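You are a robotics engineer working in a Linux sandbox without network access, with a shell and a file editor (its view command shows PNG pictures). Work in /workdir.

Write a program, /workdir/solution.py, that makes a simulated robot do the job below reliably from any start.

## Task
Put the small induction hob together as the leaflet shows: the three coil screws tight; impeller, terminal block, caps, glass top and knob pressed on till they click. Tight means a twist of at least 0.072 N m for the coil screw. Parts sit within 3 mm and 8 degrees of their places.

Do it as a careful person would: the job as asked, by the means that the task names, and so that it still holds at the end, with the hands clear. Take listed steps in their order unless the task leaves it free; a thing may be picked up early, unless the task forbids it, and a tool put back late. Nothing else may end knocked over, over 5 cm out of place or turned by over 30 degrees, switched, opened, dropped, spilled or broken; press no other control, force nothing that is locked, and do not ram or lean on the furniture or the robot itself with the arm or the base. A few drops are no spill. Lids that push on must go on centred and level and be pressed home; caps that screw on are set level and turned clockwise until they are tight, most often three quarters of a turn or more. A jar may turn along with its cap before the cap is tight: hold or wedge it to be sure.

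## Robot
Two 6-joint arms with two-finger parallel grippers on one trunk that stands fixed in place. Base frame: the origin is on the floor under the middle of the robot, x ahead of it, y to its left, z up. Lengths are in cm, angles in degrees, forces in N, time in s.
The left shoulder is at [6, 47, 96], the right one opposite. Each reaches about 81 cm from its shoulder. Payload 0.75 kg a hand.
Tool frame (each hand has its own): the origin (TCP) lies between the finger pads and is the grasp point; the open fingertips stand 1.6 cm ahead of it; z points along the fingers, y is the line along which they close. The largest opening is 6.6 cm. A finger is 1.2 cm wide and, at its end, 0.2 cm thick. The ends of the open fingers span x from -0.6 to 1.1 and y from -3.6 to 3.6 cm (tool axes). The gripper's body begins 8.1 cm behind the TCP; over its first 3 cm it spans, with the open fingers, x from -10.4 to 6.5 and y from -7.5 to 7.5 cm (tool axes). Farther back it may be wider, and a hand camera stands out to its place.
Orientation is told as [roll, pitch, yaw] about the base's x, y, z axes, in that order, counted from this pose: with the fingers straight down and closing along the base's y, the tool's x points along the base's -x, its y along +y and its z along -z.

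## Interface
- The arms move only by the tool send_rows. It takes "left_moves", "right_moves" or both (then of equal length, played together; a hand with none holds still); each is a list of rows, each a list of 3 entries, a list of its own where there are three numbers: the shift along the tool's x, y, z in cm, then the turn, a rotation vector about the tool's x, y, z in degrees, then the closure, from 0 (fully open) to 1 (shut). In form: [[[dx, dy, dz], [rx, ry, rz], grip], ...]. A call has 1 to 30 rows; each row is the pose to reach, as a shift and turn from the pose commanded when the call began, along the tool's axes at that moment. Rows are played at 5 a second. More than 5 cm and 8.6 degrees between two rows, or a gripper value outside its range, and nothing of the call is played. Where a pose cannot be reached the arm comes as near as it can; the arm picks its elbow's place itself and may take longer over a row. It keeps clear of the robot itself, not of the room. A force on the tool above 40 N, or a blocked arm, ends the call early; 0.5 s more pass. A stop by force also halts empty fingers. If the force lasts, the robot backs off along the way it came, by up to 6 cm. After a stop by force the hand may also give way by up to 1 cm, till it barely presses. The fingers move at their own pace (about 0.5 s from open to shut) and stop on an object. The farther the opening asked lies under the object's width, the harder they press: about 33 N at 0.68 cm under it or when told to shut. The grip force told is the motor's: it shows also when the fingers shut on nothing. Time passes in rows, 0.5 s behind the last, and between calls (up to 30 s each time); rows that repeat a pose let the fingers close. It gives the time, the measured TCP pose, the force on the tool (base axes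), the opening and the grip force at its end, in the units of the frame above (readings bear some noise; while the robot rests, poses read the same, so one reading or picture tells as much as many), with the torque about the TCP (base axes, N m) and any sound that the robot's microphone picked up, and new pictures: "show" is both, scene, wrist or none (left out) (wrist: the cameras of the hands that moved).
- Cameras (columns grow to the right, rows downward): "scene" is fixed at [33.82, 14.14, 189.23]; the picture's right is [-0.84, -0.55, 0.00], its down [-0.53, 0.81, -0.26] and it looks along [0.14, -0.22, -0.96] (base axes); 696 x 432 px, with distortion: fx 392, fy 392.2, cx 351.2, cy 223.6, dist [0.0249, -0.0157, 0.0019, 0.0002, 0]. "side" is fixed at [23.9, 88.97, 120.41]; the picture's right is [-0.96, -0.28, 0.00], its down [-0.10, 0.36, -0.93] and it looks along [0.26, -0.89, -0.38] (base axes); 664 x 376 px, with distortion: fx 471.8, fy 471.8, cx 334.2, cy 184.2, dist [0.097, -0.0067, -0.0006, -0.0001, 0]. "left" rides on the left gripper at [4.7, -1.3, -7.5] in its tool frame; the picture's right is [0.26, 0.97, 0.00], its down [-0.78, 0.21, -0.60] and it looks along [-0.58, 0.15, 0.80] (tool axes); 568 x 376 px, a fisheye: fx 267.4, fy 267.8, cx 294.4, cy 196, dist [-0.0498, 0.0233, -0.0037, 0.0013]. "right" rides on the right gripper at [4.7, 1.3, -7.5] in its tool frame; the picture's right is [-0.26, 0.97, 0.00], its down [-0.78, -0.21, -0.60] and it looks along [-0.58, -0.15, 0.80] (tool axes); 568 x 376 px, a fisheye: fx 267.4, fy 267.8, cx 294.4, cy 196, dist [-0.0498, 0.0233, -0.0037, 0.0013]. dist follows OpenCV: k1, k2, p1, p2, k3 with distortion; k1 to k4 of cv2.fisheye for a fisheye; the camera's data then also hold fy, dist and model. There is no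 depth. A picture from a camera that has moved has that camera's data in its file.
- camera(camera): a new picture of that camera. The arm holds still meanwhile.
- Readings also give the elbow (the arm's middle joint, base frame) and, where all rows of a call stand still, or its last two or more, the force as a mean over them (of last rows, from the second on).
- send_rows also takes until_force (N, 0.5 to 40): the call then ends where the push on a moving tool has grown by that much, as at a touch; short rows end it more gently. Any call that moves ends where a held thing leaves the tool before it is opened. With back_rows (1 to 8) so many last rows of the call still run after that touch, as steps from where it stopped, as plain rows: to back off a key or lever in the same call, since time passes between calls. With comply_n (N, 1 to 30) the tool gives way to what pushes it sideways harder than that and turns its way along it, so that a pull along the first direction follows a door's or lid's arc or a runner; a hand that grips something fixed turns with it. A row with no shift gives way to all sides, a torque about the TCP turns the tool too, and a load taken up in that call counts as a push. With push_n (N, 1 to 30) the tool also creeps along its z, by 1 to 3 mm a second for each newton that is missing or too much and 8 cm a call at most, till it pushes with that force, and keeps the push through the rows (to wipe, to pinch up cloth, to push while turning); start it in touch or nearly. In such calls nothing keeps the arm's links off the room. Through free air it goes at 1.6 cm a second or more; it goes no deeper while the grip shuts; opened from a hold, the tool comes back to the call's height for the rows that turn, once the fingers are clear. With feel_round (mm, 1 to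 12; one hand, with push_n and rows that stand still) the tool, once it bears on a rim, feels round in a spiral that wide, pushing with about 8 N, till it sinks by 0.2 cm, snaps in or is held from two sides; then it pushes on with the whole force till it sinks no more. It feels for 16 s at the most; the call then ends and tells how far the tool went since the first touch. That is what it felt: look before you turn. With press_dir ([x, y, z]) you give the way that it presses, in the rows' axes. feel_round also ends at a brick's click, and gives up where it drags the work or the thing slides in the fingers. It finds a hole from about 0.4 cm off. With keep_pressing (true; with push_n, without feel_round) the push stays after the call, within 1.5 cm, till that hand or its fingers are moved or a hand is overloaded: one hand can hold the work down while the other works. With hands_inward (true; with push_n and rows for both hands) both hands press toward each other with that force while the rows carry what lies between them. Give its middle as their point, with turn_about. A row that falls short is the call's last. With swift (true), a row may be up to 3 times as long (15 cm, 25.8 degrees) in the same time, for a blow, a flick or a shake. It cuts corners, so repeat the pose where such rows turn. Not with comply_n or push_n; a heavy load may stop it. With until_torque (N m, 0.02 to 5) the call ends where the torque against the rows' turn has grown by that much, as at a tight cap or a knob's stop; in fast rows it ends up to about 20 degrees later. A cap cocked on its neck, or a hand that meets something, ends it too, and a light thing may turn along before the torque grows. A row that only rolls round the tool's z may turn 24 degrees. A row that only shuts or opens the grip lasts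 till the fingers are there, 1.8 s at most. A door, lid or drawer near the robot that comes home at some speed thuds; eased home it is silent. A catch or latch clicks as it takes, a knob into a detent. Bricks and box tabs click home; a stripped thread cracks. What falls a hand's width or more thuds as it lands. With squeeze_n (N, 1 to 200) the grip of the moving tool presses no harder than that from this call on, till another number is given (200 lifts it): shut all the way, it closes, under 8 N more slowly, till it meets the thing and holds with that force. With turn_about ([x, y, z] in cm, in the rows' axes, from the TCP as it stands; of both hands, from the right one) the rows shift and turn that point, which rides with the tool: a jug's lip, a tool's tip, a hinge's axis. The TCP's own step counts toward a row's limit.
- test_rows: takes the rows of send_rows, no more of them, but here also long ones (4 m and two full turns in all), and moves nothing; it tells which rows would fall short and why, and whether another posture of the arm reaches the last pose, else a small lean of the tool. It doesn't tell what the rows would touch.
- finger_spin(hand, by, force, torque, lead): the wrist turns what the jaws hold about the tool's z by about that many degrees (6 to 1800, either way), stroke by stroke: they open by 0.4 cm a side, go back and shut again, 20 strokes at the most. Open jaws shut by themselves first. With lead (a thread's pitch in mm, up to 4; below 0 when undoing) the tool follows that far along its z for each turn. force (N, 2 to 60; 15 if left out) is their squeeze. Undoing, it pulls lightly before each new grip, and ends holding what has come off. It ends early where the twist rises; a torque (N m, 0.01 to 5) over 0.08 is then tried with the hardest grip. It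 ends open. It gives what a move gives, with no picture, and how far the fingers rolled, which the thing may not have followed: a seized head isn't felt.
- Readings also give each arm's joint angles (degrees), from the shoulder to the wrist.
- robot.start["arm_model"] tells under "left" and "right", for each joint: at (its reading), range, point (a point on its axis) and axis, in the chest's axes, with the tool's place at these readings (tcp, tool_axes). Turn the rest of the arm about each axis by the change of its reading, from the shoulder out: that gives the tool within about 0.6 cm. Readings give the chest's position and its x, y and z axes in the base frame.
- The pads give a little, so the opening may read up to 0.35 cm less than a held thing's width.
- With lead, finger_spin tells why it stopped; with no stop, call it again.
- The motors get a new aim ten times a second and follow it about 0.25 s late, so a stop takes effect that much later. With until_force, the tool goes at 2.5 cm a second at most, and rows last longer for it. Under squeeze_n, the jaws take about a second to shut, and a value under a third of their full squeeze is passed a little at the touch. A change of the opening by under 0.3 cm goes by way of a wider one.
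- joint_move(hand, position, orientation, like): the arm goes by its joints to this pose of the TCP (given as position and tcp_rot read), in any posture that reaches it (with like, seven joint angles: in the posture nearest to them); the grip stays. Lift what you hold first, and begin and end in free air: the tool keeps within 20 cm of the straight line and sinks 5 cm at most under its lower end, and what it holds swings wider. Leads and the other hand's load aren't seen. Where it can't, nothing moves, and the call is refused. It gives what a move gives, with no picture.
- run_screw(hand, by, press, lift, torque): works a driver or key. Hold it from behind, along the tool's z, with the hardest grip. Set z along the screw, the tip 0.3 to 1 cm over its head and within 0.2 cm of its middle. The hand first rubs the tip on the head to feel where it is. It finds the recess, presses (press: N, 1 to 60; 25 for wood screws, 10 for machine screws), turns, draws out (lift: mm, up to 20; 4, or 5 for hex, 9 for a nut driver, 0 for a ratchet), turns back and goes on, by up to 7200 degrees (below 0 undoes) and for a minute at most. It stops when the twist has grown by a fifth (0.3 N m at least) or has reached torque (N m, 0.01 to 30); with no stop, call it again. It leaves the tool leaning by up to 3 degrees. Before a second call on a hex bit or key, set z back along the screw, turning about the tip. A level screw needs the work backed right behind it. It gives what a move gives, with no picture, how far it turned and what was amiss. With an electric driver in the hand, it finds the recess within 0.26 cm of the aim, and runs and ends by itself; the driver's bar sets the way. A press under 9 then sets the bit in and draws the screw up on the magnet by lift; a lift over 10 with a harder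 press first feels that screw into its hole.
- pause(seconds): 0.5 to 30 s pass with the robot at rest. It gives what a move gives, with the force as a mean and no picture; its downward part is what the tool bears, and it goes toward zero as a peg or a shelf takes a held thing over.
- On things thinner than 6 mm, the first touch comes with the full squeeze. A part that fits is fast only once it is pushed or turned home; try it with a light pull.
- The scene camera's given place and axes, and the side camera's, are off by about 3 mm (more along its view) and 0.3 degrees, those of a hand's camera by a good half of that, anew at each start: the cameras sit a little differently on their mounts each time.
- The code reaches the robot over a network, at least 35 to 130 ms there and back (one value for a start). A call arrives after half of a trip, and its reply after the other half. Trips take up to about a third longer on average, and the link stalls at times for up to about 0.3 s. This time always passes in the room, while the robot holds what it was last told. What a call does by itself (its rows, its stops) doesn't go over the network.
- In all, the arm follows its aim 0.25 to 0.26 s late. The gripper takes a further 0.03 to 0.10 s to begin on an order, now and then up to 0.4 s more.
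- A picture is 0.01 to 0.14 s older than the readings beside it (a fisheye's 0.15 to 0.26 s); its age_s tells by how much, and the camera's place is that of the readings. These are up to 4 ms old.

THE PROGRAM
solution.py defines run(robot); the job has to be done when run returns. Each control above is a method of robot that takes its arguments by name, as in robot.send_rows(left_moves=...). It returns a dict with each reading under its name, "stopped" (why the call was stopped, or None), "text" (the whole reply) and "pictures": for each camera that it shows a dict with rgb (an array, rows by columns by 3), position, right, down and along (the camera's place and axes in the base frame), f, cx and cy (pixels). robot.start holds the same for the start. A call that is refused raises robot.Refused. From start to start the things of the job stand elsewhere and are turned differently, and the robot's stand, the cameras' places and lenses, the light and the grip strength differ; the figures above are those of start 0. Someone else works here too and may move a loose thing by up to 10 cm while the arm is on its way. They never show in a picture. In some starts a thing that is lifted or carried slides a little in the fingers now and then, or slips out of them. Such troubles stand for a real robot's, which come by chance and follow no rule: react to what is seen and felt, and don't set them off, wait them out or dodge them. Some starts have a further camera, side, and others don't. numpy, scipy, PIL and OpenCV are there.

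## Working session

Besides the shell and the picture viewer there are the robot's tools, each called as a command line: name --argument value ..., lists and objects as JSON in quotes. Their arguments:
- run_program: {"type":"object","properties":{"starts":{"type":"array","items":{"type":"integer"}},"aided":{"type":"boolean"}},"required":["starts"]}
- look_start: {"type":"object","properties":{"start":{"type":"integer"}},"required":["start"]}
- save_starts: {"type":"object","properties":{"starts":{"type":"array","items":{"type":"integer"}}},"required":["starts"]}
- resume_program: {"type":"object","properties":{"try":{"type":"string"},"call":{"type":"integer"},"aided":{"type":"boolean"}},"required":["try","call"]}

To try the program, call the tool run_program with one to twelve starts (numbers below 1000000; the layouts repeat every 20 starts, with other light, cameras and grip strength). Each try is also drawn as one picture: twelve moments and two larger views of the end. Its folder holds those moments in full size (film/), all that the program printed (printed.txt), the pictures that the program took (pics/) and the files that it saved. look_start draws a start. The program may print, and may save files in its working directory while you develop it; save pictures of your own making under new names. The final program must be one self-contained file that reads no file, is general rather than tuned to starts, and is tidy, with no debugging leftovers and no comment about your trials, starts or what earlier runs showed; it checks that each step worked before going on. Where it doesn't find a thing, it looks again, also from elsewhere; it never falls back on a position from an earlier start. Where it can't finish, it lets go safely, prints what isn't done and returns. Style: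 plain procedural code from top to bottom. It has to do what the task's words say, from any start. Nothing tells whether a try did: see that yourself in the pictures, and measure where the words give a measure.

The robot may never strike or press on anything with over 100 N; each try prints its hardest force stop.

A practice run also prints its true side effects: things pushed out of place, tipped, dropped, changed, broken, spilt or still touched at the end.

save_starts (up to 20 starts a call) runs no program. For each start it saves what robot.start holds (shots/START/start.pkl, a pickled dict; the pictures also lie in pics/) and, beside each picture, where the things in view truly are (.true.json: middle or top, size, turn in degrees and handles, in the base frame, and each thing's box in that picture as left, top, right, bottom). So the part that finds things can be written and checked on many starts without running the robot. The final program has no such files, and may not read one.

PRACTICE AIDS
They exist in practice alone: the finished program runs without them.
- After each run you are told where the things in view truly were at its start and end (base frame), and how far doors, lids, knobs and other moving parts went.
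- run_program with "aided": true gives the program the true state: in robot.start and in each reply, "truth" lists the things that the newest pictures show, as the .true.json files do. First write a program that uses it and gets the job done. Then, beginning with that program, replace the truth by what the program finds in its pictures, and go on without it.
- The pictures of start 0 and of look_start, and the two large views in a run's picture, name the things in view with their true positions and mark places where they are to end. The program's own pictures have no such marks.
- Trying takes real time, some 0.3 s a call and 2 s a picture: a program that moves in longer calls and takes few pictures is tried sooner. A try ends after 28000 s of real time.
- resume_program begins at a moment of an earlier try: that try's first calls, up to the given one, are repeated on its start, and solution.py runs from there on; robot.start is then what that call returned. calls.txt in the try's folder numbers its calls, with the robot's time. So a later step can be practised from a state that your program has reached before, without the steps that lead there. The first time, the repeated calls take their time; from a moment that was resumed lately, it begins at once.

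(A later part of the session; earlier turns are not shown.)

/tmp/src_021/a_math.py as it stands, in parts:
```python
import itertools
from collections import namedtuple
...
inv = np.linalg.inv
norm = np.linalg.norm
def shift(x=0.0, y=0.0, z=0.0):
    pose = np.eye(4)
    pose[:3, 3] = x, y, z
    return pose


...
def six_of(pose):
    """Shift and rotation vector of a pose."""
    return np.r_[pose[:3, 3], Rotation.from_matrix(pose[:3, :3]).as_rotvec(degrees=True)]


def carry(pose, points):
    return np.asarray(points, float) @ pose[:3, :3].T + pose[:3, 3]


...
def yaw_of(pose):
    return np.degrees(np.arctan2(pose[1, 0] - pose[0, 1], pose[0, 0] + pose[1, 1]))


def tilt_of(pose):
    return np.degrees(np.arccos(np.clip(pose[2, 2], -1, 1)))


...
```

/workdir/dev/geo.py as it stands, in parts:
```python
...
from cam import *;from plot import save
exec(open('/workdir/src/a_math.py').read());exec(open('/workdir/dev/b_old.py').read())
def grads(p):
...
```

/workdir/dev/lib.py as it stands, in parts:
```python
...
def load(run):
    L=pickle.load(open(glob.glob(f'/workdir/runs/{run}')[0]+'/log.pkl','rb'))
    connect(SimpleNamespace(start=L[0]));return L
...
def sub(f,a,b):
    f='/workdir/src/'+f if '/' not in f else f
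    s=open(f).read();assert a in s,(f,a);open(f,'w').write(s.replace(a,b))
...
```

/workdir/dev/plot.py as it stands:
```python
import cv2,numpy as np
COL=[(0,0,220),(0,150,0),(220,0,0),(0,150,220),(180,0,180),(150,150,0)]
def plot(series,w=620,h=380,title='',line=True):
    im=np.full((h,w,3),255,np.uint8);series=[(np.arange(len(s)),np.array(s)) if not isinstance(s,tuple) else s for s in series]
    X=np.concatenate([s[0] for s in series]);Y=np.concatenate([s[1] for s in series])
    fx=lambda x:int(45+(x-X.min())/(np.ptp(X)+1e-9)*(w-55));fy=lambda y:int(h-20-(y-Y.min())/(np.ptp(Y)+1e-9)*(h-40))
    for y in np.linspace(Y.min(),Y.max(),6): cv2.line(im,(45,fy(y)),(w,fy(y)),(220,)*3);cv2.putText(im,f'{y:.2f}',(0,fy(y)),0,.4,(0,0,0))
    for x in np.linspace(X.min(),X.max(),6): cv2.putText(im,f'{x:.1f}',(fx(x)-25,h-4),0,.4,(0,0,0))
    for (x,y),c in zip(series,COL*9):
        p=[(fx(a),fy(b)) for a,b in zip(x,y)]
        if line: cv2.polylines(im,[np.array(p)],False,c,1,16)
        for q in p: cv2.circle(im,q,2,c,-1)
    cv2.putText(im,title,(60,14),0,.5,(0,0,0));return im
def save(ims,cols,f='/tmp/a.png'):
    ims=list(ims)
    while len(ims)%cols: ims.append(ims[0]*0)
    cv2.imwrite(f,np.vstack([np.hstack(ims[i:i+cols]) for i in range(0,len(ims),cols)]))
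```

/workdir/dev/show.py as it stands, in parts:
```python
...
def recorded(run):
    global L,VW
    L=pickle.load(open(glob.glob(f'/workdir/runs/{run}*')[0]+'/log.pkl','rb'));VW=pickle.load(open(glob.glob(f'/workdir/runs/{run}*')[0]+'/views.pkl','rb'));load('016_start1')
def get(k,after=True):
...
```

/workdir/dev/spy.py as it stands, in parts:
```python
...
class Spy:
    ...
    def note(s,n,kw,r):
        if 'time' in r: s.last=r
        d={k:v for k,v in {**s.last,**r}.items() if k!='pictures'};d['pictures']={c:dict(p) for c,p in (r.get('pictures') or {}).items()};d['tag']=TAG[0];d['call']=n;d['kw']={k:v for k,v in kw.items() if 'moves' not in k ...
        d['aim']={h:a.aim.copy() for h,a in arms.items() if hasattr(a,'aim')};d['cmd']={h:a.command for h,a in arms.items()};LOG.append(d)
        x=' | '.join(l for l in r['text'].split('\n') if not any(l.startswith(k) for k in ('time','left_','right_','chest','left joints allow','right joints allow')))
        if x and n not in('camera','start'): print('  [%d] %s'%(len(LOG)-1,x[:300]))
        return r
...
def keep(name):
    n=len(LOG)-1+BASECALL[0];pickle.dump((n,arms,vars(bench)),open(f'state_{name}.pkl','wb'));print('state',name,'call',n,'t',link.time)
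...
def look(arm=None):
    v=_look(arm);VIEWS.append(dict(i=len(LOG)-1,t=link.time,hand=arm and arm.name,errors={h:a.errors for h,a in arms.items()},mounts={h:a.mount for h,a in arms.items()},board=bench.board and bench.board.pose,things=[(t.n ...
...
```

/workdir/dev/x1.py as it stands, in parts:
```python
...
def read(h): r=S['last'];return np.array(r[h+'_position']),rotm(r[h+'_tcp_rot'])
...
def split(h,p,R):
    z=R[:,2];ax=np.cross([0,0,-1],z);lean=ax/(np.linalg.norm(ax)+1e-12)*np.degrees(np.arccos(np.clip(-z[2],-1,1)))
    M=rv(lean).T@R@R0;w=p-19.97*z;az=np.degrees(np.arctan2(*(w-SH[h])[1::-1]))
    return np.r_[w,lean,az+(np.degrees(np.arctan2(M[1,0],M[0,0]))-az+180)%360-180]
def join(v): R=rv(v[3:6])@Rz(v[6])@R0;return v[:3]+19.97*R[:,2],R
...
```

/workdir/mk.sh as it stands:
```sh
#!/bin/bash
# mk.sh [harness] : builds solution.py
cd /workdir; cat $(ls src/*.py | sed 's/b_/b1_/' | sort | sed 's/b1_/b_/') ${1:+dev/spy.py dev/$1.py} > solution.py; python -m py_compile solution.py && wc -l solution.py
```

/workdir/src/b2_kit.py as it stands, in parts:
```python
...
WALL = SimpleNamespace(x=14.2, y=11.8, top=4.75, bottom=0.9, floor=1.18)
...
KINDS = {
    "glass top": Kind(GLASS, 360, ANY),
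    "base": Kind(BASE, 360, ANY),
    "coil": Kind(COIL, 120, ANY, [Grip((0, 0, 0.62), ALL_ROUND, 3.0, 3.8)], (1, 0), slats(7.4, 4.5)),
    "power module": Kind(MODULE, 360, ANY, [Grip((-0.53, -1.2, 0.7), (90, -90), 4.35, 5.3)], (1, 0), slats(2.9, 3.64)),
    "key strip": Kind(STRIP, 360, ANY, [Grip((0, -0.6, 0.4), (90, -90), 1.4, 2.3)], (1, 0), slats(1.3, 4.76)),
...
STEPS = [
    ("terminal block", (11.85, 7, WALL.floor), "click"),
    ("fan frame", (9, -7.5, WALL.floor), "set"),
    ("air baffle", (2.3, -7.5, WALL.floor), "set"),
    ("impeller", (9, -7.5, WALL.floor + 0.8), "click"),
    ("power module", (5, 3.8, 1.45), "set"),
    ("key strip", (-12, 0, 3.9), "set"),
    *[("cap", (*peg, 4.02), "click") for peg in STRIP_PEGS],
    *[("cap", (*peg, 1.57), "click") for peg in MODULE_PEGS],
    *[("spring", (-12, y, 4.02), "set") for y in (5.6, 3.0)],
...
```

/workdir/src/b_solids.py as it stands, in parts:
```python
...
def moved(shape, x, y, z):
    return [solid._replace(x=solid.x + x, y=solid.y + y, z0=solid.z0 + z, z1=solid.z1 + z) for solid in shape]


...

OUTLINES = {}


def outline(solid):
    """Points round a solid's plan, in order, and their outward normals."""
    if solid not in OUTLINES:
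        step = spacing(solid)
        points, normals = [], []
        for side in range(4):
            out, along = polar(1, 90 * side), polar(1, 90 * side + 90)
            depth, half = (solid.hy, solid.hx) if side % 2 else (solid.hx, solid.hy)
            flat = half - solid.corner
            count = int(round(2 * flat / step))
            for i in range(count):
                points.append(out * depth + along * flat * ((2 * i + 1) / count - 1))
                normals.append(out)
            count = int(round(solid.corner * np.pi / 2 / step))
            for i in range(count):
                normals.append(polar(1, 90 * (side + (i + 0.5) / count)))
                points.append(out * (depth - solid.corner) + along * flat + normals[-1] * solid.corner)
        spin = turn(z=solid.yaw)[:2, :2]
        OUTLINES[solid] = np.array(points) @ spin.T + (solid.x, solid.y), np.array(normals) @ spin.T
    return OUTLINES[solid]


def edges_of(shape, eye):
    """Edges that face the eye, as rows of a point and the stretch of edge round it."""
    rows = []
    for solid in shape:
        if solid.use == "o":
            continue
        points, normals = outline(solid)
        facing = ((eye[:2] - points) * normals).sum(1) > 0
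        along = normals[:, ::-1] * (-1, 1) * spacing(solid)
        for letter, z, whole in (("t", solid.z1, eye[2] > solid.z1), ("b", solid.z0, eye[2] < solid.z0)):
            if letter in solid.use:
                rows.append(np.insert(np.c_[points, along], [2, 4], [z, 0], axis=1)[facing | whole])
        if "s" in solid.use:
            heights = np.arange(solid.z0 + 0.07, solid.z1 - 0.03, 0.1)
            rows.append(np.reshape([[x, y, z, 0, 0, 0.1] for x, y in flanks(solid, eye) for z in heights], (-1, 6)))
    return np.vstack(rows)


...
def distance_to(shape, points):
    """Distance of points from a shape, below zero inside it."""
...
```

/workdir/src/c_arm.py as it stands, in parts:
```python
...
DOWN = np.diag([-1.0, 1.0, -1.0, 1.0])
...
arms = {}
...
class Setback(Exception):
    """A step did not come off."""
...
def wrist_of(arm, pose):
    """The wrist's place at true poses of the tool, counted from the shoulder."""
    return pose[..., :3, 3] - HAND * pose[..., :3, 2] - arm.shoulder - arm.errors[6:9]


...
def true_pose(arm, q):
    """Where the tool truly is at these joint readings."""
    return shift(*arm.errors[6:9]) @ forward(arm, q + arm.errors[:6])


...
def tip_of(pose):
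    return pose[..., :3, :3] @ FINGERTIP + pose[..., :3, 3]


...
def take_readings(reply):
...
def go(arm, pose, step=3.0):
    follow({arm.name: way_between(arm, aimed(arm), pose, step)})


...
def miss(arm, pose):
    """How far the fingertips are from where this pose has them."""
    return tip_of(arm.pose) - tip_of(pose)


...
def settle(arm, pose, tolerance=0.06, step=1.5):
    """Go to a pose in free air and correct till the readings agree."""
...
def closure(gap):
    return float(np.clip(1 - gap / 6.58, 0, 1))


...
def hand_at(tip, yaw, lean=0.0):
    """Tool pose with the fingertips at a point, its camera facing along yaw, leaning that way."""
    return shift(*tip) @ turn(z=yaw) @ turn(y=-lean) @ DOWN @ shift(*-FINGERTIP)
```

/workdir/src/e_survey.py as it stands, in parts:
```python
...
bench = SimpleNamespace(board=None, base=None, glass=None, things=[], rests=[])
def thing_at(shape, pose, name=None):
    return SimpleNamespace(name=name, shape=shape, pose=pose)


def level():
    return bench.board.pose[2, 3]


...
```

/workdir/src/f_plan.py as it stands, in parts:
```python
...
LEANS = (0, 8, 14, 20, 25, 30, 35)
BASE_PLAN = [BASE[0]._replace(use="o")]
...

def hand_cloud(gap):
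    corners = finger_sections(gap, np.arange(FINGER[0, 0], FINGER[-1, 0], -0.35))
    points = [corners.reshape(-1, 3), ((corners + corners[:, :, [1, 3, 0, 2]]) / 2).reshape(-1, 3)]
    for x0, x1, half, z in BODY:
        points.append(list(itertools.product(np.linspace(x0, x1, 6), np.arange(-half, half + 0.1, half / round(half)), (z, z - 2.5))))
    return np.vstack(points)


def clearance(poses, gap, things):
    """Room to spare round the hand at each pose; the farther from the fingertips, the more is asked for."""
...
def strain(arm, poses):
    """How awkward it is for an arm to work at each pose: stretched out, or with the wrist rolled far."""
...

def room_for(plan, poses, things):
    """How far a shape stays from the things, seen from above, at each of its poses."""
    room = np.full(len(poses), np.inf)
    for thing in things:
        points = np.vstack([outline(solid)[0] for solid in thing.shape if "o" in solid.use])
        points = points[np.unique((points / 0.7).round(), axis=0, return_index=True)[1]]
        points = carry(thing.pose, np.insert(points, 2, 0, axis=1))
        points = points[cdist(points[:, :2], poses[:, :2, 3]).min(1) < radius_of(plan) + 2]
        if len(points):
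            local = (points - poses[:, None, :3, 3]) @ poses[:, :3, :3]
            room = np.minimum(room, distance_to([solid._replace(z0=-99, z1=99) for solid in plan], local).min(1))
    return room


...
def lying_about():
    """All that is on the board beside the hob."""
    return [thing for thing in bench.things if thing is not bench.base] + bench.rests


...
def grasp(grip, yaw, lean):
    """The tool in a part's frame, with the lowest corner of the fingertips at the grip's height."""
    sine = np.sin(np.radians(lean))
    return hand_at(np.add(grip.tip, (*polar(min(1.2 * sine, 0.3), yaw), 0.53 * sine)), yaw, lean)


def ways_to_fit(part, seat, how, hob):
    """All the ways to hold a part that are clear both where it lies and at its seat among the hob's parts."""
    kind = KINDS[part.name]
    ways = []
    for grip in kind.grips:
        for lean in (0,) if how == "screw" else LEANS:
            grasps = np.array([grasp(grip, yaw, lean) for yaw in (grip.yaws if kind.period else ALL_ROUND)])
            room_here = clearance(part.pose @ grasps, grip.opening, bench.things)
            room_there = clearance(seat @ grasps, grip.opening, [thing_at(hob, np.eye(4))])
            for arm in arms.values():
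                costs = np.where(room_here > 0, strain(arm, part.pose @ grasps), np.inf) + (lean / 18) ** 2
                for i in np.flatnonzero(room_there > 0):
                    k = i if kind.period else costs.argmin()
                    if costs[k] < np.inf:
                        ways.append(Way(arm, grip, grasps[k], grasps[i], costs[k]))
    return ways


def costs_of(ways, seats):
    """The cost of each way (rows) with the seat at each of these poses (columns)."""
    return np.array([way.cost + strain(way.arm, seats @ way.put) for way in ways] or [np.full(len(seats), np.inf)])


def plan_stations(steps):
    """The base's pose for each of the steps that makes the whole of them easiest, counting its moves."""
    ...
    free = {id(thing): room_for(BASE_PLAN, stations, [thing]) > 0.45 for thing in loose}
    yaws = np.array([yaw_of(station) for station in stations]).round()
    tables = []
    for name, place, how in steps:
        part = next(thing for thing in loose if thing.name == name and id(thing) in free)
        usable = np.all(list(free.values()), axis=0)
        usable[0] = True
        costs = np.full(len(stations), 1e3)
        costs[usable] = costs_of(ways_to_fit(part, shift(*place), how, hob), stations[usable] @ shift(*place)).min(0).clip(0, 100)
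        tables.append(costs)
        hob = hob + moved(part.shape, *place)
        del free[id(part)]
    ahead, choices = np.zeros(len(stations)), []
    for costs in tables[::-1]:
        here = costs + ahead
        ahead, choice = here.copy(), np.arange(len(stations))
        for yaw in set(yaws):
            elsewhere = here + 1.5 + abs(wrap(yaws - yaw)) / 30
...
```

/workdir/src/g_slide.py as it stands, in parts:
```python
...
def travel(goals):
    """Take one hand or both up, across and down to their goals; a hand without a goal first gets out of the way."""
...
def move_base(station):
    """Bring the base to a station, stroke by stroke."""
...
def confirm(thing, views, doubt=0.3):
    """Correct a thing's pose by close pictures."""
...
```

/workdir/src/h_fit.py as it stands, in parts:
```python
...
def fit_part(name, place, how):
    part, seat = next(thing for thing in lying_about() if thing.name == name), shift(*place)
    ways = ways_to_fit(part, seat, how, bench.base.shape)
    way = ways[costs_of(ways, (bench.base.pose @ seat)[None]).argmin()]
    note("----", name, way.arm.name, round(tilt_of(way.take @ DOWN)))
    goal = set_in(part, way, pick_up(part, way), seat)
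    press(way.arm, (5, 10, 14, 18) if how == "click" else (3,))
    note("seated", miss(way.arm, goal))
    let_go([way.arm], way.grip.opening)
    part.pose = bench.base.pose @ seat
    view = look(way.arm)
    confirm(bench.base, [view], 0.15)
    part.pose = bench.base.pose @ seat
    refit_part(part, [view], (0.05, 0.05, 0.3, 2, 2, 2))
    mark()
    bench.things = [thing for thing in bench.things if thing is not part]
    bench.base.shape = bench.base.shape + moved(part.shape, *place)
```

```bash
cd /workdir && cat runs/022_start18/notes.txt; cat >> dev/lib.py <<'E'
def state(run,name):
    load('016_start1');n,a,b=pickle.load(open(glob.glob(f'/workdir/runs/{run}*')[0]+f'/state_{name}.pkl','rb'));arms.update(a);vars(bench).update(b);return n
E
cat > /tmp/t3.py <<'E'
exec(open('/workdir/dev/lib.py').read())
state('022','at5')
part=next(t for t in bench.things if t.name=='key strip');print(six_of(part.pose))
g=KINDS['key strip'].grips[0]
for lean in LEANS:
    G=np.array([grasp(g,y,lean) for y in g.yaws])
    print(lean,clearance(part.pose@G,g.opening,[bench.base]),clearance(part.pose@G,g.opening,[part]),clearance(shift(-12,0,3.9)@G,g.opening,[thing_at(bench.base.shape,np.eye(4))]),[strain(a,part.pose@G) for a in arms.values()])
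print(six_of(bench.base.pose))
E
python /tmp/t3.py
```

```text
400 v-1 ---- power module right 30
408 v0 refit power module 0.69 [ 0.05 -0.01  0.01  0.    0.   -0.04]
414 v0 at grasp [ 0.01  0.04 -0.05] [-3. -1.  2.]
415 v0 closed [ 0.05  0.08 -0.03] 4.35
423 v1 in hand 0.65 [-0.    0.09  0.08 -0.24 -0.5   0.45]
423 v1 confirm base 0.67 [-0.04 -0.01  0.02  0.06  0.13  0.2 ]
426 v2 in hand 0.69 [-0.01  0.01 -0.01  0.17  0.   -0.26]
426 v2 confirm base 0.67 [ 0.01 -0.01  0.03  0.08  0.16  0.01]
432 v2 down 1.0 [ 0.02 -0.04  1.08] [1.3 1.9 0.1]
433 v2 down 0.7 [ 0.01 -0.08  0.67] [-3.3 -3.2  1.1]
435 v2 down 0.4 [-0.01 -0.08  0.39] [-2.6 -2.   1.1]
436 v2 down 0.15 [ 0.02 -0.07  0.15] [-3.3 -1.6  0.6]
437 v2 down -0.1 [ 0.07 -0.06  0.12] [-6.3 -5.9  3.5]
439 v3 press 3 [56.45 -6.59 77.59] [-2.2 -0.9  6.6] 0
439 v3 seated [ 0.1  -0.02  0.06]
444 v4 confirm base 0.65 [-0.02 -0.    0.09  0.16  0.01 -0.3 ]
444 v4 refit power module 0.65 [-0.02  0.08  0.02  0.38  0.32  0.3 ]
[39.37 -1.48 76.13  0.    0.    0.2 ]
0 [-0.37 -0.37] [0.28 0.28] [0.38 0.38] [array([3.63,  inf]), array([0.73, 1.33])]
8 [-0.37 -0.37] [0.28 0.28] [0.36 0.36] [array([ inf, 1.12]), array([0.07, 2.92])]
14 [-0.37 -0.37] [0.28 0.28] [0.35 0.35] [array([ inf, 0.27]), array([0.07,  inf])]
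20 [-0.4  -0.38] [0.28 0.28] [0.33 0.33] [array([ inf, 0.06]), array([0.08,  inf])]
25 [-0.48 -0.47] [0.28 0.28] [0.32 0.32] [array([ inf, 0.07]), array([0.08,  inf])]
30 [-0.52 -0.51] [0.28 0.28] [0.3 0.3] [array([ inf, 0.07]), array([0.09,  inf])]
35 [-0.62 -0.62] [0.22 0.28] [0.24 0.24] [array([ inf, 0.08]), array([0.09,  inf])]
[ 53.4   -1.97  75.16   0.13  -0.11 -90.09]
```

```bash
cd /workdir && cat > /tmp/ed.py <<'E'
exec(open('/workdir/dev/lib.py').read())
sub('f_plan.py','def ways_to_fit(part, seat, how, hob):','def ways_to_fit(part, seat, how, hob, loose):')
sub('f_plan.py','grip.opening, bench.things)','grip.opening, loose)')
sub('f_plan.py','''def costs_of(ways, seats):
    """The cost of each way (rows) with the seat at each of these poses (columns)."""
    return np.array([way.cost + strain(way.arm, seats @ way.put) for way in ways] or [np.full(len(seats), np.inf)])
''','''def costs_of(ways, part, seat, stations, margin):
    """The cost of each way (rows) with the base at each station (columns), where its wall may bar the pick."""
    costs = np.full((len(ways) + 1, len(stations)), np.inf)
    for row, way in zip(costs, ways):
        row[:] = way.cost + strain(way.arm, stations @ seat @ way.put)
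        close = (row < np.inf) & (norm((stations - part.pose)[:, :2, 3], axis=1) < 35)
        points = carry(part.pose @ way.take, hand_cloud(way.grip.opening))
        points = points[points[:, 2] < level() + WALL.top + 0.6]
        points = points[cv2.convexHull(points[:, :2].astype(np.float32), returnPoints=False)[:, 0]]
        row[close] += np.where(distance_in_plan(BASE_PLAN, stations[close], points) < margin, np.inf, 0)
    return costs
''')
sub('f_plan.py','''            local = (points - poses[:, None, :3, 3]) @ poses[:, :3, :3]
            room = np.minimum(room, distance_to([solid._replace(z0=-99, z1=99) for solid in plan], local).min(1))
''','''            room = np.minimum(room, distance_in_plan(plan, poses, points))
''')
sub('f_plan.py','''def room_for(plan, poses, things):''','''def distance_in_plan(plan, poses, points):
    local = (points - poses[:, None, :3, 3]) @ poses[:, :3, :3]
    return distance_to([solid._replace(z0=-99, z1=99) for solid in plan], local).min(1)


def room_for(plan, poses, things):''')
sub('f_plan.py','''        costs[usable] = costs_of(ways_to_fit(part, shift(*place), how, hob), stations[usable] @ shift(*place)).min(0).clip(0, 100)
''','''        ways = ways_to_fit(part, shift(*place), how, hob, [thing for thing in loose if id(thing) in free])
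        costs[usable] = costs_of(ways, part, shift(*place), stations[usable], 1.2).min(0).clip(0, 100)
''')
sub('f_plan.py','def hand_cloud(gap):','@functools.cache\ndef hand_cloud(gap):')
sub('a_math.py','import itertools','import functools\nimport itertools')
sub('b_solids.py','''OUTLINES = {}


def outline(solid):''','''@functools.cache
def outline(solid):''')
s=open('src/b_solids.py').read()
a=s.index('    if solid not in OUTLINES:');b=s.index('def edges_of')
body=s[a:b].split('\n')[1:]
body=[l[4:] for l in body if 'return OUTLINES' not in l]
s=s[:a]+'\n'.join(body).replace('OUTLINES[solid] =','return')+s[b:]
open('src/b_solids.py','w').write(s)
sub('h_fit.py','''    ways = ways_to_fit(part, seat, how, bench.base.shape)
    way = ways[costs_of(ways, (bench.base.pose @ seat)[None]).argmin()]
''','''    ways = ways_to_fit(part, seat, how, bench.base.shape, lying_about())
    costs = costs_of(ways, part, seat, bench.base.pose[None], 0.3)
    if costs.min() == np.inf:
        raise Setback(f"no way to get the {name} to its seat")
    way = ways[costs.argmin()]
''')
sub('b2_kit.py','(5, 3.8, 1.45)','(5, 3.8, 1.5)');sub('b2_kit.py','(*peg, 1.57)','(*peg, 1.62)')
E
python /tmp/ed.py; cat > dev/t_plan3.py <<'E'
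exec(open('/workdir/dev/lib.py').read())
def report(steps):
    t0=time.time();S=plan_stations(steps);print(time.time()-t0)
    hob=bench.base.shape;loose=lying_about()
    for st,(name,place,how) in zip(S,steps):
        part=next(t for t in loose if t.name==name);W=ways_to_fit(part,shift(*place),how,hob,loose);c=costs_of(W,part,shift(*place),st[None],.3)
        w=W[c.argmin()] if c.min()<np.inf else None
        print(name,st[:2,3],round(yaw_of(st)),len(W),c.min().round(1),w and (w.arm.name,round(tilt_of(w.put@DOWN)),norm(wrist_of(w.arm,st@shift(*place)@w.put)).round(1)))
        hob=hob+moved(part.shape,*place);loose=[t for t in loose if t is not part]
if 't_plan3' in sys.argv[0]:
    state(sys.argv[1],sys.argv[2]);report(STEPS[int(sys.argv[3]):])
E
python dev/t_plan3.py 022 at5 5
```

```text
3.6205646991729736
key strip [58.02 10.34] 0 16 1.0 ('left', 14, np.float64(51.6))
cap [58.02 10.34] 0 168 0.0 ('left', 0, np.float64(49.7))
cap [58.02 10.34] 0 108 0.9 ('left', 14, np.float64(55.6))
cap [53.54  5.33] 90 102 0.7 ('left', 14, np.float64(55.0))
cap [53.54  5.33] 90 46 0.1 ('left', 0, np.float64(54.9))
spring [53.56 -1.67] 90 151 0.0 ('right', 0, np.float64(54.4))
spring [53.56 -1.67] 90 156 0.2 ('right', 8, np.float64(53.7))
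coil [53.56 -1.67] 90 42 4.7 ('right', 35, np.float64(56.3))
screw [53.56 -1.67] 90 0 inf None
screw [53.56 -1.67] 90 0 inf None
screw [53.56 -1.67] 90 0 inf None
sensor holder [54.07 -4.67] 90 168 3.1 ('right', 30, np.float64(55.7))
heat sensor [54.07 -4.67] 90 168 3.1 ('right', 30, np.float64(55.8))
```

```bash
cd /workdir && cat > dev/x5.py <<'E'
RESUME='/workdir/runs/022_start18/state_at5.pkl'
def main():
    S=plan_stations(STEPS[5:])
    for i in range(5,13):
        move_base(S[i-5]);keep(f'at{i}');fit_part(*STEPS[i])
    keep('end')
E
./mk.sh x5
```

```text
1542 solution.py
```

resume_program --try "022_start18" --call 287 --aided true

```text
start 18: the program ran to its end; ended at 727 s after 193 calls; force stops 1, the hardest at 43 N; side effects: hob shell is still touched; picture: runs/023_start18/film.png
truly, at the start (base frame, cm): cooling fan frame middle [69.8, -41.5, 76.0], turned -90.0 degrees; green power module middle [49.8, -23.5, 77.1], turned -90.0 degrees; key and display strip middle [39.8, -1.5, 78.1], turned -90.0 degrees; touch key spring middle [52.8, -34.5, 76.0], turned -90.0 degrees; touch key spring middle [52.8, -39.0, 76.0], turned -90.0 degrees; air baffle middle [46.8, -41.5, 76.3], turned -90.0 degrees; induction coil middle [65.4, -25.5, 76.8], turned -90.0 degrees; sensor holder middle [52.8, -43.5, 75.9], turned -90.0 degrees; heat sensor middle [40.8, -32.5, 76.0], turned -90.0 degrees; fan impeller middle [60.3, -41.5, 75.9], turned -90.0 degrees; red retaining cap middle [39.8, 15.0, 75.8], turned -90.0 degrees; red retaining cap middle [39.8, 19.4, 75.8], turned -90.0 degrees; red retaining cap middle [39.8, 23.8, 75.8], turned -90.0 degrees; red retaining cap middle [39.8, 28.2, 75.8], turned -90.0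 degrees; mains terminal block middle [46.8, -34.0, 76.0], turned -90.0 degrees; coil screw middle [40.8, -17.5, 75.8], turned -90.0 degrees
truly, at the end (base frame, cm): cooling fan frame middle [61.5, 14.4, 77.2], turned 1.0 degrees; green power module middle [50.2, 10.3, 77.6], turned 1.0 degrees; key and display strip middle [54.2, -6.7, 81.1], turned 1.0 degrees; touch key spring middle [52.8, -39.0, 76.0], turned -90.0 degrees; air baffle middle [61.6, 7.7, 77.5], turned 1.0 degrees; induction coil middle [65.4, -25.5, 76.8], turned -90.0 degrees; sensor holder middle [52.8, -43.5, 75.9], turned -90.0 degrees; heat sensor middle [40.8, -32.5, 76.0], turned -90.0 degrees; fan impeller middle [61.4, 14.4, 77.9], turned 136.0 degrees; red retaining cap middle [61.9, -6.5, 80.0], turned -29.0 degrees; red retaining cap middle [39.8, 19.4, 75.8], turned -90.0 degrees; red retaining cap middle [55.8, 13.2, 77.5], turned -89.0 degrees; red retaining cap middle [46.5, -6.8, 80.0], turned -5.0 degrees; mains terminal block middle [46.9, 17.3, 77.3], turned 1.0 degrees; coil screw middle [40.8, -17.5, 75.8], turned -90.0 degrees; coil screw middle [40.8, -21.5, 75.8], turned -90.0 degrees
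state at5 call 323 t 499.7
state at6 call 353 t 545.2
  [89] heard: snap
state at7 call 380 t 581.8
  [115] heard: snap
state at8 call 444 t 674.8
  [181] heard: snap
state at9 call 472 t 715.8
  [193] stops so far: 1, the hardest at 43 N | stopped in row 5 (left hand): the force on the tool passed its limit at 43 N (the readings are from after the stop); the commanded pose is now the measured one
SETBACK stopped in row 5 (left hand): the force on the tool passed its limit at 43 N (the readings are from after the stop); the commanded pose is now the measured one llow({arm.name: way_between(arm, aimed(arm), pose, step)})
    ~~~~~~^^^^^^^^^^^^^^^^^^^^^^^^^^^^^^^^^^^^^^^^^^^^^^^^^^^^^^
  File "solution.py", line 467, in follow
    raise Setback(reply["stopped"] or "out of reach")
<run_path>.Setback: stopped in row 5 (left hand): the force on the tool passed its limit at 43 N (the readings are from after the stop); the commanded pose is now the measured one
```

```bash
cd /workdir && grep -v slide runs/023_start18/notes.txt
```

```text
454 v1 confirm base 0.67 [0.11 0.06 0.09 0.26 0.05 0.45]
478 v3 confirm base 0.63 [ 0.08  0.03  0.05  0.04  0.   -0.68]
500 v3 ---- key strip left 14
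513 v4 refit key strip 0.9 [ 0.06 -0.05  0.01 -0.   -0.    0.06]
518 v4 at grasp [ 0.01  0.04 -0.11] [-1.1  2.   2.4]
519 v4 closed [-0.06 -0.01 -0.11] 1.39
526 v5 in hand 0.83 [ 0.01 -0.   -0.1  -0.11 -0.04  0.  ]
526 v5 confirm base 0.69 [ 0.17 -0.14  0.03  0.08  0.12 -0.52]
528 v6 in hand 0.86 [ 0.01 -0.01 -0.06  0.06 -0.61  0.11]
528 v6 confirm base 0.68 [-0.01  0.    0.08  0.12  0.18  0.04]
533 v6 down 1.0 [-0.01  0.05  0.92] [0.3 1.3 2.1]
535 v6 down 0.7 [0.02 0.12 0.65] [ 1.2 -0.6  1.8]
536 v6 down 0.4 [0.01 0.12 0.35] [ 1.3 -0.6  2.9]
538 v6 down 0.15 [0.03 0.03 0.25] [0.9 0.4 5.6]
539 v6 down -0.1 [0.02 0.04 0.13] [-1.8  3.4  5.6]
541 v7 press 3 [46.22  9.58 79.46] [-2.   3.5 13.6] 0
541 v7 seated [0.05 0.03 0.11]
545 v8 confirm base 0.68 [ 0.02  0.01  0.08  0.08  0.11 -0.06]
545 v8 refit key strip 0.9 [ 0.09  0.02  0.16 -0.24 -0.33  0.03]
545 v8 ---- cap left 0
551 v9 refit cap 0.94 [-0.01 -0.07  0.    0.   -0.   -0.  ]
555 v9 at grasp [-0.08 -0.01 -0.03] [-1.5  0.7  2.3]
556 v9 closed [-0.01  0.09 -0.03] 1.07
562 v10 in hand 0.32 [ 0.09 -0.01  0.02 -0.01 -0.09  0.  ]
562 v10 confirm base 0.58 [-0.26  0.1   0.01  0.02 -0.01  0.18]
565 v11 in hand 0.43 [-0.01 -0.01  0.01 -0.01  0.06 -0.  ]
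565 v11 confirm base 0.59 [-0.   -0.01  0.02  0.04  0.01 -0.04]
570 v11 down 1.0 [-0.11  0.06  0.86] [-2.2  1.7  1.5]
572 v11 down 0.7 [-0.07  0.14  0.63] [-1.9  0.7  1.5]
573 v11 down 0.4 [-0.06  0.12  0.37] [ 0.  -0.1  3.1]
574 v11 down 0.15 [-0.06  0.11  0.24] [-1.2  0.8  5.3]
576 v11 down -0.1 [-0.05  0.09  0.21] [-3.2  1.5  7.9]
578 v12 press 5 [45.84 18.39 79.53] [-3.8  1.6 14.4] 1
578 v12 seated [-0.08  0.1   0.1 ]
582 v13 confirm base 0.59 [0.04 0.03 0.01 0.02 0.01 0.07]
582 v13 refit cap 0.82 [ 0.09 -0.01  0.74  0.16  0.87 -0.  ]
582 v13 ---- cap left 14
586 v14 refit cap 0.93 [ 0.04 -0.05  0.   -0.   -0.    0.  ]
591 v14 at grasp [-0.05  0.04 -0.02] [-0.3  0.1  2.5]
592 v14 closed [-0.07  0.02 -0.05] 1.1
598 v15 in hand 0.64 [ 0.01  0.   -0.    0.    0.06 -0.  ]
598 v15 confirm base 0.68 [ 0.35 -0.17 -0.01  0.17  0.29 -0.13]
600 v16 in hand 0.63 [-0.    0.   -0.   -0.    0.05  0.  ]
600 v16 confirm base 0.68 [-0.03  0.02  0.03  0.21  0.4  -0.02]
605 v16 down 1.0 [-0.16  0.08  0.79] [-1.   0.5  2.4]
607 v16 down 0.7 [-0.15  0.05  0.64] [-0.7  1.   1.6]
608 v16 down 0.4 [-0.11  0.05  0.3 ] [-0.3  1.2  3.1]
610 v16 down 0.15 [-0.07  0.02  0.23] [-0.3  1.2  3.5]
611 v16 down -0.1 [-0.03 -0.05  0.18] [1.1 0.  8.8]
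613 v17 press 5 [46.33  2.54 79.63] [ 3.  -2.4 14.8] 1
613 v17 seated [-0.05 -0.    0.07]
617 v18 confirm base 0.69 [ 0.05  0.01 -0.01  0.16  0.2  -0.09]
617 v18 refit cap 0.87 [-0.04 -0.    0.1  -0.05 -0.54 -0.  ]
626 v20 confirm base 0.68 [ 0.03  0.07 -0.05  0.02  0.14 -0.24]
658 v22 confirm base 0.69 [ 0.13  0.23  0.15 -0.   -0.15 -0.02]
675 v22 ---- cap left 14
684 v23 refit cap 0.93 [ 0.01 -0.05  0.   -0.   -0.    0.  ]
689 v23 at grasp [-0.07  0.02 -0.06] [-1.4  0.7  2.1]
691 v23 closed [-0.05  0.02 -0.05] 1.07
698 v24 in hand 0.58 [ 0.    0.01 -0.01 -0.    0.06  0.  ]
698 v24 confirm base 0.66 [ 0.06 -0.15 -0.01 -0.08  0.14 -0.31]
701 v25 in hand 0.79 [-0.   -0.   -0.    0.    0.12 -0.  ]
701 v25 confirm base 0.65 [ 0.   -0.02  0.01 -0.17  0.2   0.05]
704 v25 down 1.0 [0.03 0.08 0.94] [ 0.1 -0.3  1.8]
705 v25 down 0.7 [0.03 0.09 0.73] [0.5 0.1 2.6]
707 v25 down 0.4 [-0.06  0.    0.38] [0.2 0.1 1.7]
708 v25 down 0.15 [-0.07 -0.02  0.22] [-1.8 -0.2  6. ]
710 v25 down -0.1 [-0.05 -0.04  0.19] [-1.7  0.2  9.6]
711 v26 press 5 [55.58 13.08 77.11] [-7.1  3.6 10.7] 1
711 v26 seated [-0.1  -0.01  0.06]
716 v27 confirm base 0.68 [ 0.02  0.02 -0.01 -0.07  0.13  0.1 ]
716 v27 refit cap 0.85 [-0.01  0.02  0.06 -0.57 -0.25 -0.  ]
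716 v27 ---- cap left 0
721 v28 refit cap 0.93 [ 0.   -0.06  0.    0.   -0.   -0.  ]
```

```bash
cd /workdir && ls runs/023_start18 runs/023_start18/film; cat > /tmp/t4.py <<'E'
exec(open('/workdir/dev/show.py').read())
recorded('023')
v=get(28)
for i in range(VW[28]['i']-2,len(L)):
    take_readings(L[i]);a=arms['left'];print(i,L[i]['call'],tip_of(a.pose),round(yaw_of(a.pose@DOWN)),a.q,a.force,a.gap,'aim',tip_of(true_pose(a,L[i]['aim']['left'])))
print([(t.name,t.pose[:3,3]) for t in bench.things if t.name in('cap','base')])
f=sorted(glob.glob('runs/023_start18/film/*'));print(f)
E
python /tmp/t4.py
```

```text
runs/023_start18:
calls.txt
film
film.png
log.pkl
notes.txt
pics
printed.txt
solution.py
state_at5.pkl
state_at6.pkl
state_at7.pkl
state_at8.pkl
state_at9.pkl
views.pkl

runs/023_start18/film:
00_400s.png
01_422s.png
02_453s.png
03_477s.png
04_504s.png
05_531s.png
06_562s.png
07_592s.png
08_625s.png
09_658s.png
10_693s.png
11_727s.png
185 send_rows [55.7  12.85 80.85] -29 [-35.57  48.28  60.46   2.67  53.68  -4.89] [ 1.97 -1.03 -4.09] 1.88 aim [55.58 13.08 80.61]
186 send_rows [39.3  19.35 78.96] -45 [-40.43  29.01  99.61   0.95  48.36   6.93] [ 0.9 -0.4  2.1] 1.88 aim [39.31 19.43 78.88]
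187 send_rows [39.29 19.36 78.94] -45 [-40.43  29.02  99.65   0.95  48.31   6.93] [0.7 0.3 2.2] 1.88 aim [39.31 19.43 78.88]
188 send_rows [39.23 19.45 77.03] -45 [-40.43  31.29 100.16   1.06  45.74   6.33] [-5.   4.7  9.5] 1.88 aim [39.31 19.36 76.78]
189 send_rows [39.21 19.5  76.86] -44 [-40.47  31.64  99.91   1.29  46.04   5.62] [-11.1   8.7  12.5] 1.86 aim [39.31 19.36 76.78]
190 send_rows [39.23 19.48 76.85] -44 [-40.48  31.69  99.83   1.29  46.06   5.62] [-10.1   9.5  13.5] 1.86 aim [39.31 19.36 76.78]
191 send_rows [39.24 19.48 76.85] -44 [-40.47  31.7   99.81   1.29  46.07   5.74] [-12.8  11.7  15.2] 1.86 aim [39.31 19.36 76.78]
192 send_rows [39.24 19.48 76.85] -44 [-40.47  31.7   99.81   1.29  46.07   5.74] [-12.8  11.6  16. ] 1.86 aim [39.31 19.36 76.78]
193 send_rows [39.23 19.5  76.75] -44 [-40.45  31.6  100.28   1.26  45.31   5.46] [-2.9  1.8  2.9] 1.86 aim [39.31 19.36 75.68]
[('base', array([53.67,  5.4 , 75.07])), ('cap', array([39.31, 19.43, 75.08]))]
['runs/023_start18/film/00_400s.png', 'runs/023_start18/film/01_422s.png', 'runs/023_start18/film/02_453s.png', 'runs/023_start18/film/03_477s.png', 'runs/023_start18/film/04_504s.png', 'runs/023_start18/film/05_531s.png', 'runs/023_start18/film/06_562s.png', 'runs/023_start18/film/07_592s.png', 'runs/023_start18/film/08_625s.png', 'runs/023_start18/film/09_658s.png', 'runs/023_start18/film/10_693s.png', 'runs/023_start18/film/11_727s.png']
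```

View /workdir/runs/023_start18/film.png

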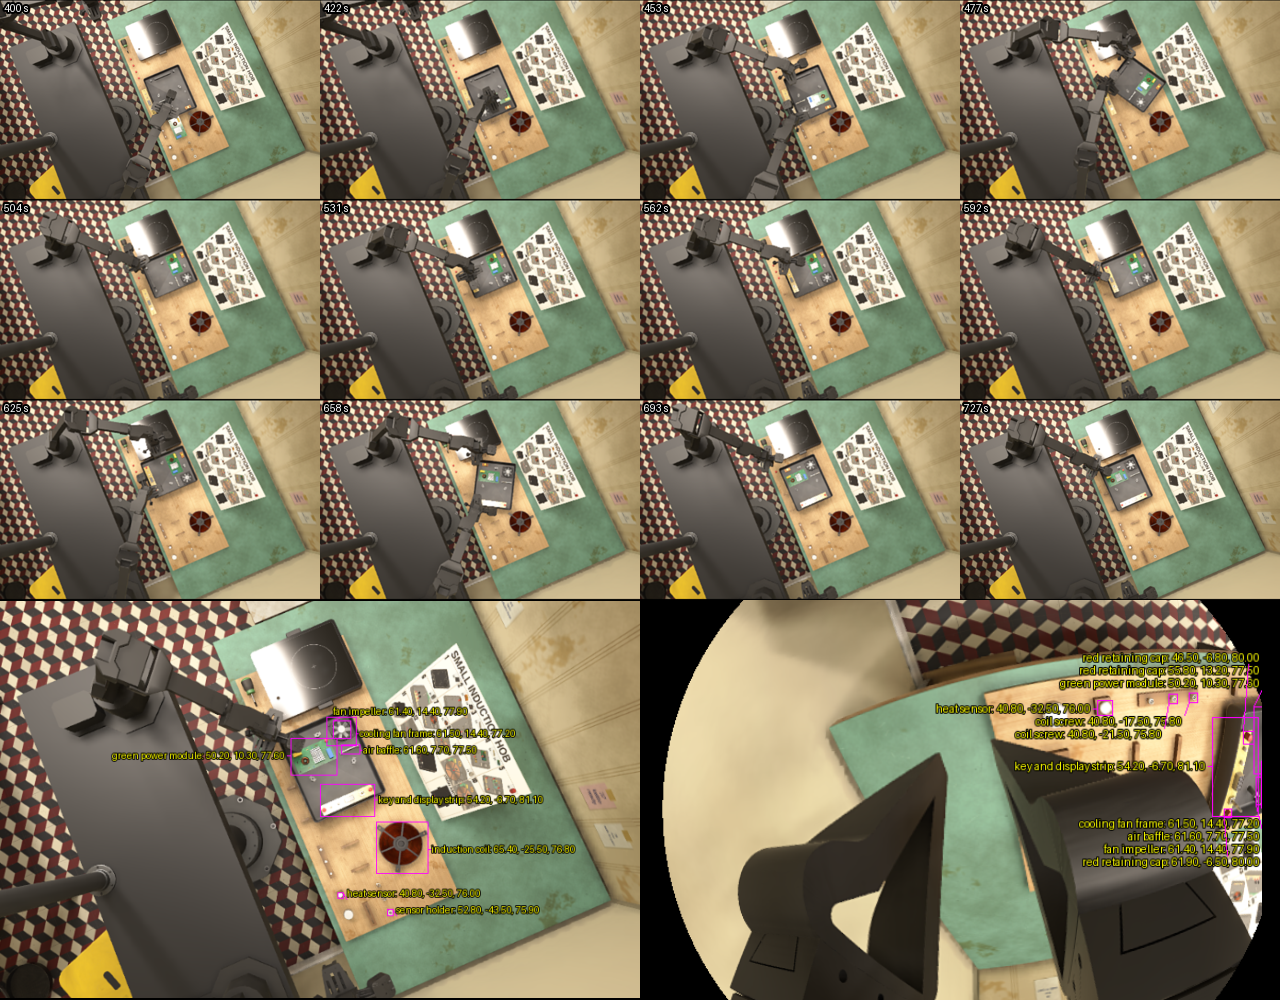

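```bash
cd /workdir && cat > dev/x6.py <<'E'
RESUME='/workdir/runs/023_start18/state_at9.pkl'
def main():
    a=arms['left'];b=bench.base
    a.grip=closure(1.9)
    for yaw,ds in ((0,(1.3,1.8)),(-90,(2.0,2.6)),(180,(1.4,2.0))):
        for d in ds:
            P=lambda h: b.pose@hand_at((3,11.95+d,WALL.top-h),yaw-90)
            travel({'left':P(-2)});confirm(b,[look(a)],.15);settle(a,P(.3),.08)
            for h in np.arange(.6,4.5,.3):
                go(a,P(h),.3);t=carry(inv(b.pose),tip_of(a.pose));m=miss(a,P(h))
                note(yaw,d,round(h,1),'d',round(t[1]-11.95,2),'h',round(WALL.top-t[2],2),a.force)
                if m[2]>.22 or a.force[2]>8: break
            look(a);go(a,P(-2),1)
E
./mk.sh x6
```

```text
1549 solution.py
```

resume_program --try "023_start18" --call 472 --aided true

```text
start 18: the program ran to its end; ended at 746 s after 20 calls; force stops 0; side effects: none; picture: runs/024_start18/film.png
truly, at the start (base frame, cm): cooling fan frame middle [69.8, -41.5, 76.0], turned -90.0 degrees; green power module middle [49.8, -23.5, 77.1], turned -90.0 degrees; key and display strip middle [39.8, -1.5, 78.1], turned -90.0 degrees; touch key spring middle [52.8, -34.5, 76.0], turned -90.0 degrees; touch key spring middle [52.8, -39.0, 76.0], turned -90.0 degrees; air baffle middle [46.8, -41.5, 76.3], turned -90.0 degrees; induction coil middle [65.4, -25.5, 76.8], turned -90.0 degrees; sensor holder middle [52.8, -43.5, 75.9], turned -90.0 degrees; heat sensor middle [40.8, -32.5, 76.0], turned -90.0 degrees; fan impeller middle [60.3, -41.5, 75.9], turned -90.0 degrees; red retaining cap middle [39.8, 15.0, 75.8], turned -90.0 degrees; red retaining cap middle [39.8, 19.4, 75.8], turned -90.0 degrees; red retaining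 cap middle [39.8, 23.8, 75.8], turned -90.0 degrees; red retaining cap middle [39.8, 28.2, 75.8], turned -90.0 degrees; mains terminal block middle [46.8, -34.0, 76.0], turned -90.0 degrees; coil screw middle [40.8, -17.5, 75.8], turned -90.0 degrees
truly, at the end (base frame, cm): cooling fan frame middle [61.5, 14.4, 77.2], turned 1.0 degrees; green power module middle [50.2, 10.3, 77.7], turned 1.0 degrees; key and display strip middle [54.2, -6.6, 81.1], turned 1.0 degrees; touch key spring middle [52.8, -34.5, 76.0], turned -90.0 degrees; touch key spring middle [52.8, -39.0, 76.0], turned -90.0 degrees; air baffle middle [61.5, 7.7, 77.5], turned 1.0 degrees; induction coil middle [65.4, -25.5, 76.8], turned -90.0 degrees; sensor holder middle [52.8, -43.5, 75.9], turned -90.0 degrees; heat sensor middle [40.8, -32.5, 76.0], turned -90.0 degrees; fan impeller middle [61.4, 14.5, 77.9], turned 136.0 degrees; red retaining cap middle [61.9, -6.5, 80.0], turned -29.0 degrees; red retaining cap middle [39.8, 19.4, 75.8], turned -90.0 degrees; red retaining cap middle [55.8, 13.2, 77.5], turned -89.0 degrees; red retaining cap middle [46.5, -6.7, 80.0], turned -5.0 degrees; mains terminal block middle [46.9, 17.3, 77.3], turned 1.0 degrees; coil screw middle [40.8, -17.5, 75.8], turned -90.0 degrees
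SETBACK the base is not where it was t recent call last):
  File "solution.py", line 1534, in run
    main()
    ~~~~^^
  File "solution.py", line 1544, in main
    travel({'left':P(-2)});confirm(b,[look(a)],.15);settle(a,P(.3),.08)
                           ~~~~~~~^^^^^^^^^^^^^^^^^
  File "solution.py", line 1384, in confirm
    raise Setback(f"the {thing.name} is not where it was")
<run_path>.Setback: the base is not where it was
```

```bash
cd /workdir; awk '{ $1="";$2=""; print }' runs/024_start18/notes.txt | awk '$3>=1.5 || /confirm/'
```

```text
  confirm base 0.93 [ 0. 0.03 -0. -0. 0. 0.06]
  0 1.3 1.5 d 1.37 h 1.41 [ 0.8 -1.1 2. ]
  0 1.3 1.8 d 1.34 h 1.7 [-0.4 0.2 2. ]
  0 1.3 2.1 d 1.38 h 2.04 [ 0.1 -0.7 1.9]
  0 1.3 2.4 d 1.49 h 2.31 [-0.9 0.7 4.1]
  0 1.3 2.7 d 1.6 h 2.62 [-0.3 -0.9 4. ]
  0 1.3 3.0 d 1.66 h 2.8 [-1.8 -0.3 4.5]
  0 1.3 3.3 d 1.79 h 3.13 [-0.9 -0.8 4.6]
  0 1.3 3.6 d 1.9 h 3.47 [-3.7 2.5 4.5]
  0 1.3 3.9 d 2.01 h 3.71 [-3. -0.1 5.8]
  0 1.3 4.2 d 2.06 h 3.87 [-4.9 1. 6.4]
  confirm base 0.0 [ 0. -0. 0. 0. 0. 0.]
```

```bash
cd /workdir && cat > dev/x6.py <<'E'
RESUME='/workdir/runs/023_start18/state_at9.pkl'
def main():
    a=arms['left'];b=bench.base
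    a.grip=closure(1.9)
    for yaw,d in ((0,.9),(-45,1.45),(-90,1.5),(-135,1.45),(180,.9)):
            P=lambda h,d: b.pose@hand_at((3,11.95+d,WALL.top-h),yaw-90)
            travel({'left':P(-2,d)})
            if yaw in(0,180): confirm(b,[look(a)],.15)
            settle(a,P(-.2,d),.08)
            for h in np.arange(.3,4.4,.4):
                go(a,P(h,d),.3);t=carry(inv(b.pose),tip_of(a.pose));m=miss(a,P(h,d))
                note(yaw,round(h,1),'d',round(t[1]-11.95,2),'h',round(WALL.top-t[2],2),a.force)
                d=max(d,t[1]-11.95-.05)
                if m[2]>.4 or a.force[2]>9: break
            go(a,P(-2,d),1)
E
./mk.sh x6
```

```text
1551 solution.py
```

resume_program --try "023_start18" --call 472 --aided true

```text
start 18: the program ran to its end; ended at 808 s after 60 calls; force stops 0; side effects: none; picture: runs/025_start18/film.png
truly, at the start (base frame, cm): cooling fan frame middle [69.8, -41.5, 76.0], turned -90.0 degrees; green power module middle [49.8, -23.5, 77.1], turned -90.0 degrees; key and display strip middle [39.8, -1.5, 78.1], turned -90.0 degrees; touch key spring middle [52.8, -34.5, 76.0], turned -90.0 degrees; touch key spring middle [52.8, -39.0, 76.0], turned -90.0 degrees; air baffle middle [46.8, -41.5, 76.3], turned -90.0 degrees; induction coil middle [65.4, -25.5, 76.8], turned -90.0 degrees; sensor holder middle [52.8, -43.5, 75.9], turned -90.0 degrees; heat sensor middle [40.8, -32.5, 76.0], turned -90.0 degrees; fan impeller middle [60.3, -41.5, 75.9], turned -90.0 degrees; red retaining cap middle [39.8, 15.0, 75.8], turned -90.0 degrees; red retaining cap middle [39.8, 19.4, 75.8], turned -90.0 degrees; red retaining cap middle [39.8, 23.8, 75.8], turned -90.0 degrees; red retaining cap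 middle [39.8, 28.2, 75.8], turned -90.0 degrees; mains terminal block middle [46.8, -34.0, 76.0], turned -90.0 degrees; coil screw middle [40.8, -17.5, 75.8], turned -90.0 degrees
truly, at the end (base frame, cm): cooling fan frame middle [61.4, 14.4, 77.2], turned 1.0 degrees; green power module middle [50.2, 10.3, 77.6], turned 1.0 degrees; key and display strip middle [54.2, -6.6, 81.1], turned 1.0 degrees; air baffle middle [61.5, 7.7, 77.5], turned 1.0 degrees; induction coil middle [65.4, -25.5, 76.8], turned -90.0 degrees; sensor holder middle [52.8, -43.5, 75.9], turned -90.0 degrees; heat sensor middle [40.8, -32.5, 76.0], turned -90.0 degrees; fan impeller middle [61.4, 14.4, 77.9], turned 136.0 degrees; red retaining cap middle [61.9, -6.5, 80.0], turned -29.0 degrees; red retaining cap middle [39.8, 19.4, 75.8], turned -90.0 degrees; red retaining cap middle [55.8, 13.2, 77.5], turned -89.0 degrees; red retaining cap middle [46.5, -6.7, 80.0], turned -5.0 degrees; mains terminal block middle [46.9, 17.3, 77.3], turned 1.0 degrees; coil screw middle [40.8, -17.5, 75.8], turned -90.0 degrees; coil screw middle [40.8, -21.5, 75.8], turned -90.0 degrees; coil screw middle [40.8, -25.5, 75.8], turned -90.0 degrees
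```

```bash
cd /workdir; awk '/confirm/{print;next} {printf "%s:%s/%s ", $3,$8,$6} END{print ""}' runs/025_start18/notes.txt
```

```text
720 v0 confirm base 0.76 [ 0.01  0.08 -0.01 -0.01  0.    0.08]
0:0.24/0.88 0:0.67/0.9 0:0.8/0.92 0:0.82/0.9 -45:0.25/1.44 -45:0.54/1.5 -45:0.57/1.49 -90:0.27/1.52 -90:0.64/1.51 -90:0.93/1.55 -90:1.2/1.7 -90:1.49/1.78 -135:0.42/1.52 -135:0.82/1.6 -135:1.17/1.76 -135:1.51/1.9 -135:1.82/2.05 -135:2.26/2.26 -135:2.86/2.55 -135:3.14/2.65 -135:3.46/2.79 -135:3.83/2.96 -135:4.29/3.15 787 v1 confirm base 0.69 [ 0.02 -0.08  0.14 -0.02  0.05  0.08]
180:0.26/0.98 180:0.72/1.03 180:1.14/1.11 180:1.54/1.1 180:2.0/1.23 180:2.29/1.25 180:2.76/1.38 180:3.16/1.42 180:3.52/1.58 180:3.92/1.65 180:4.29/1.74 
```

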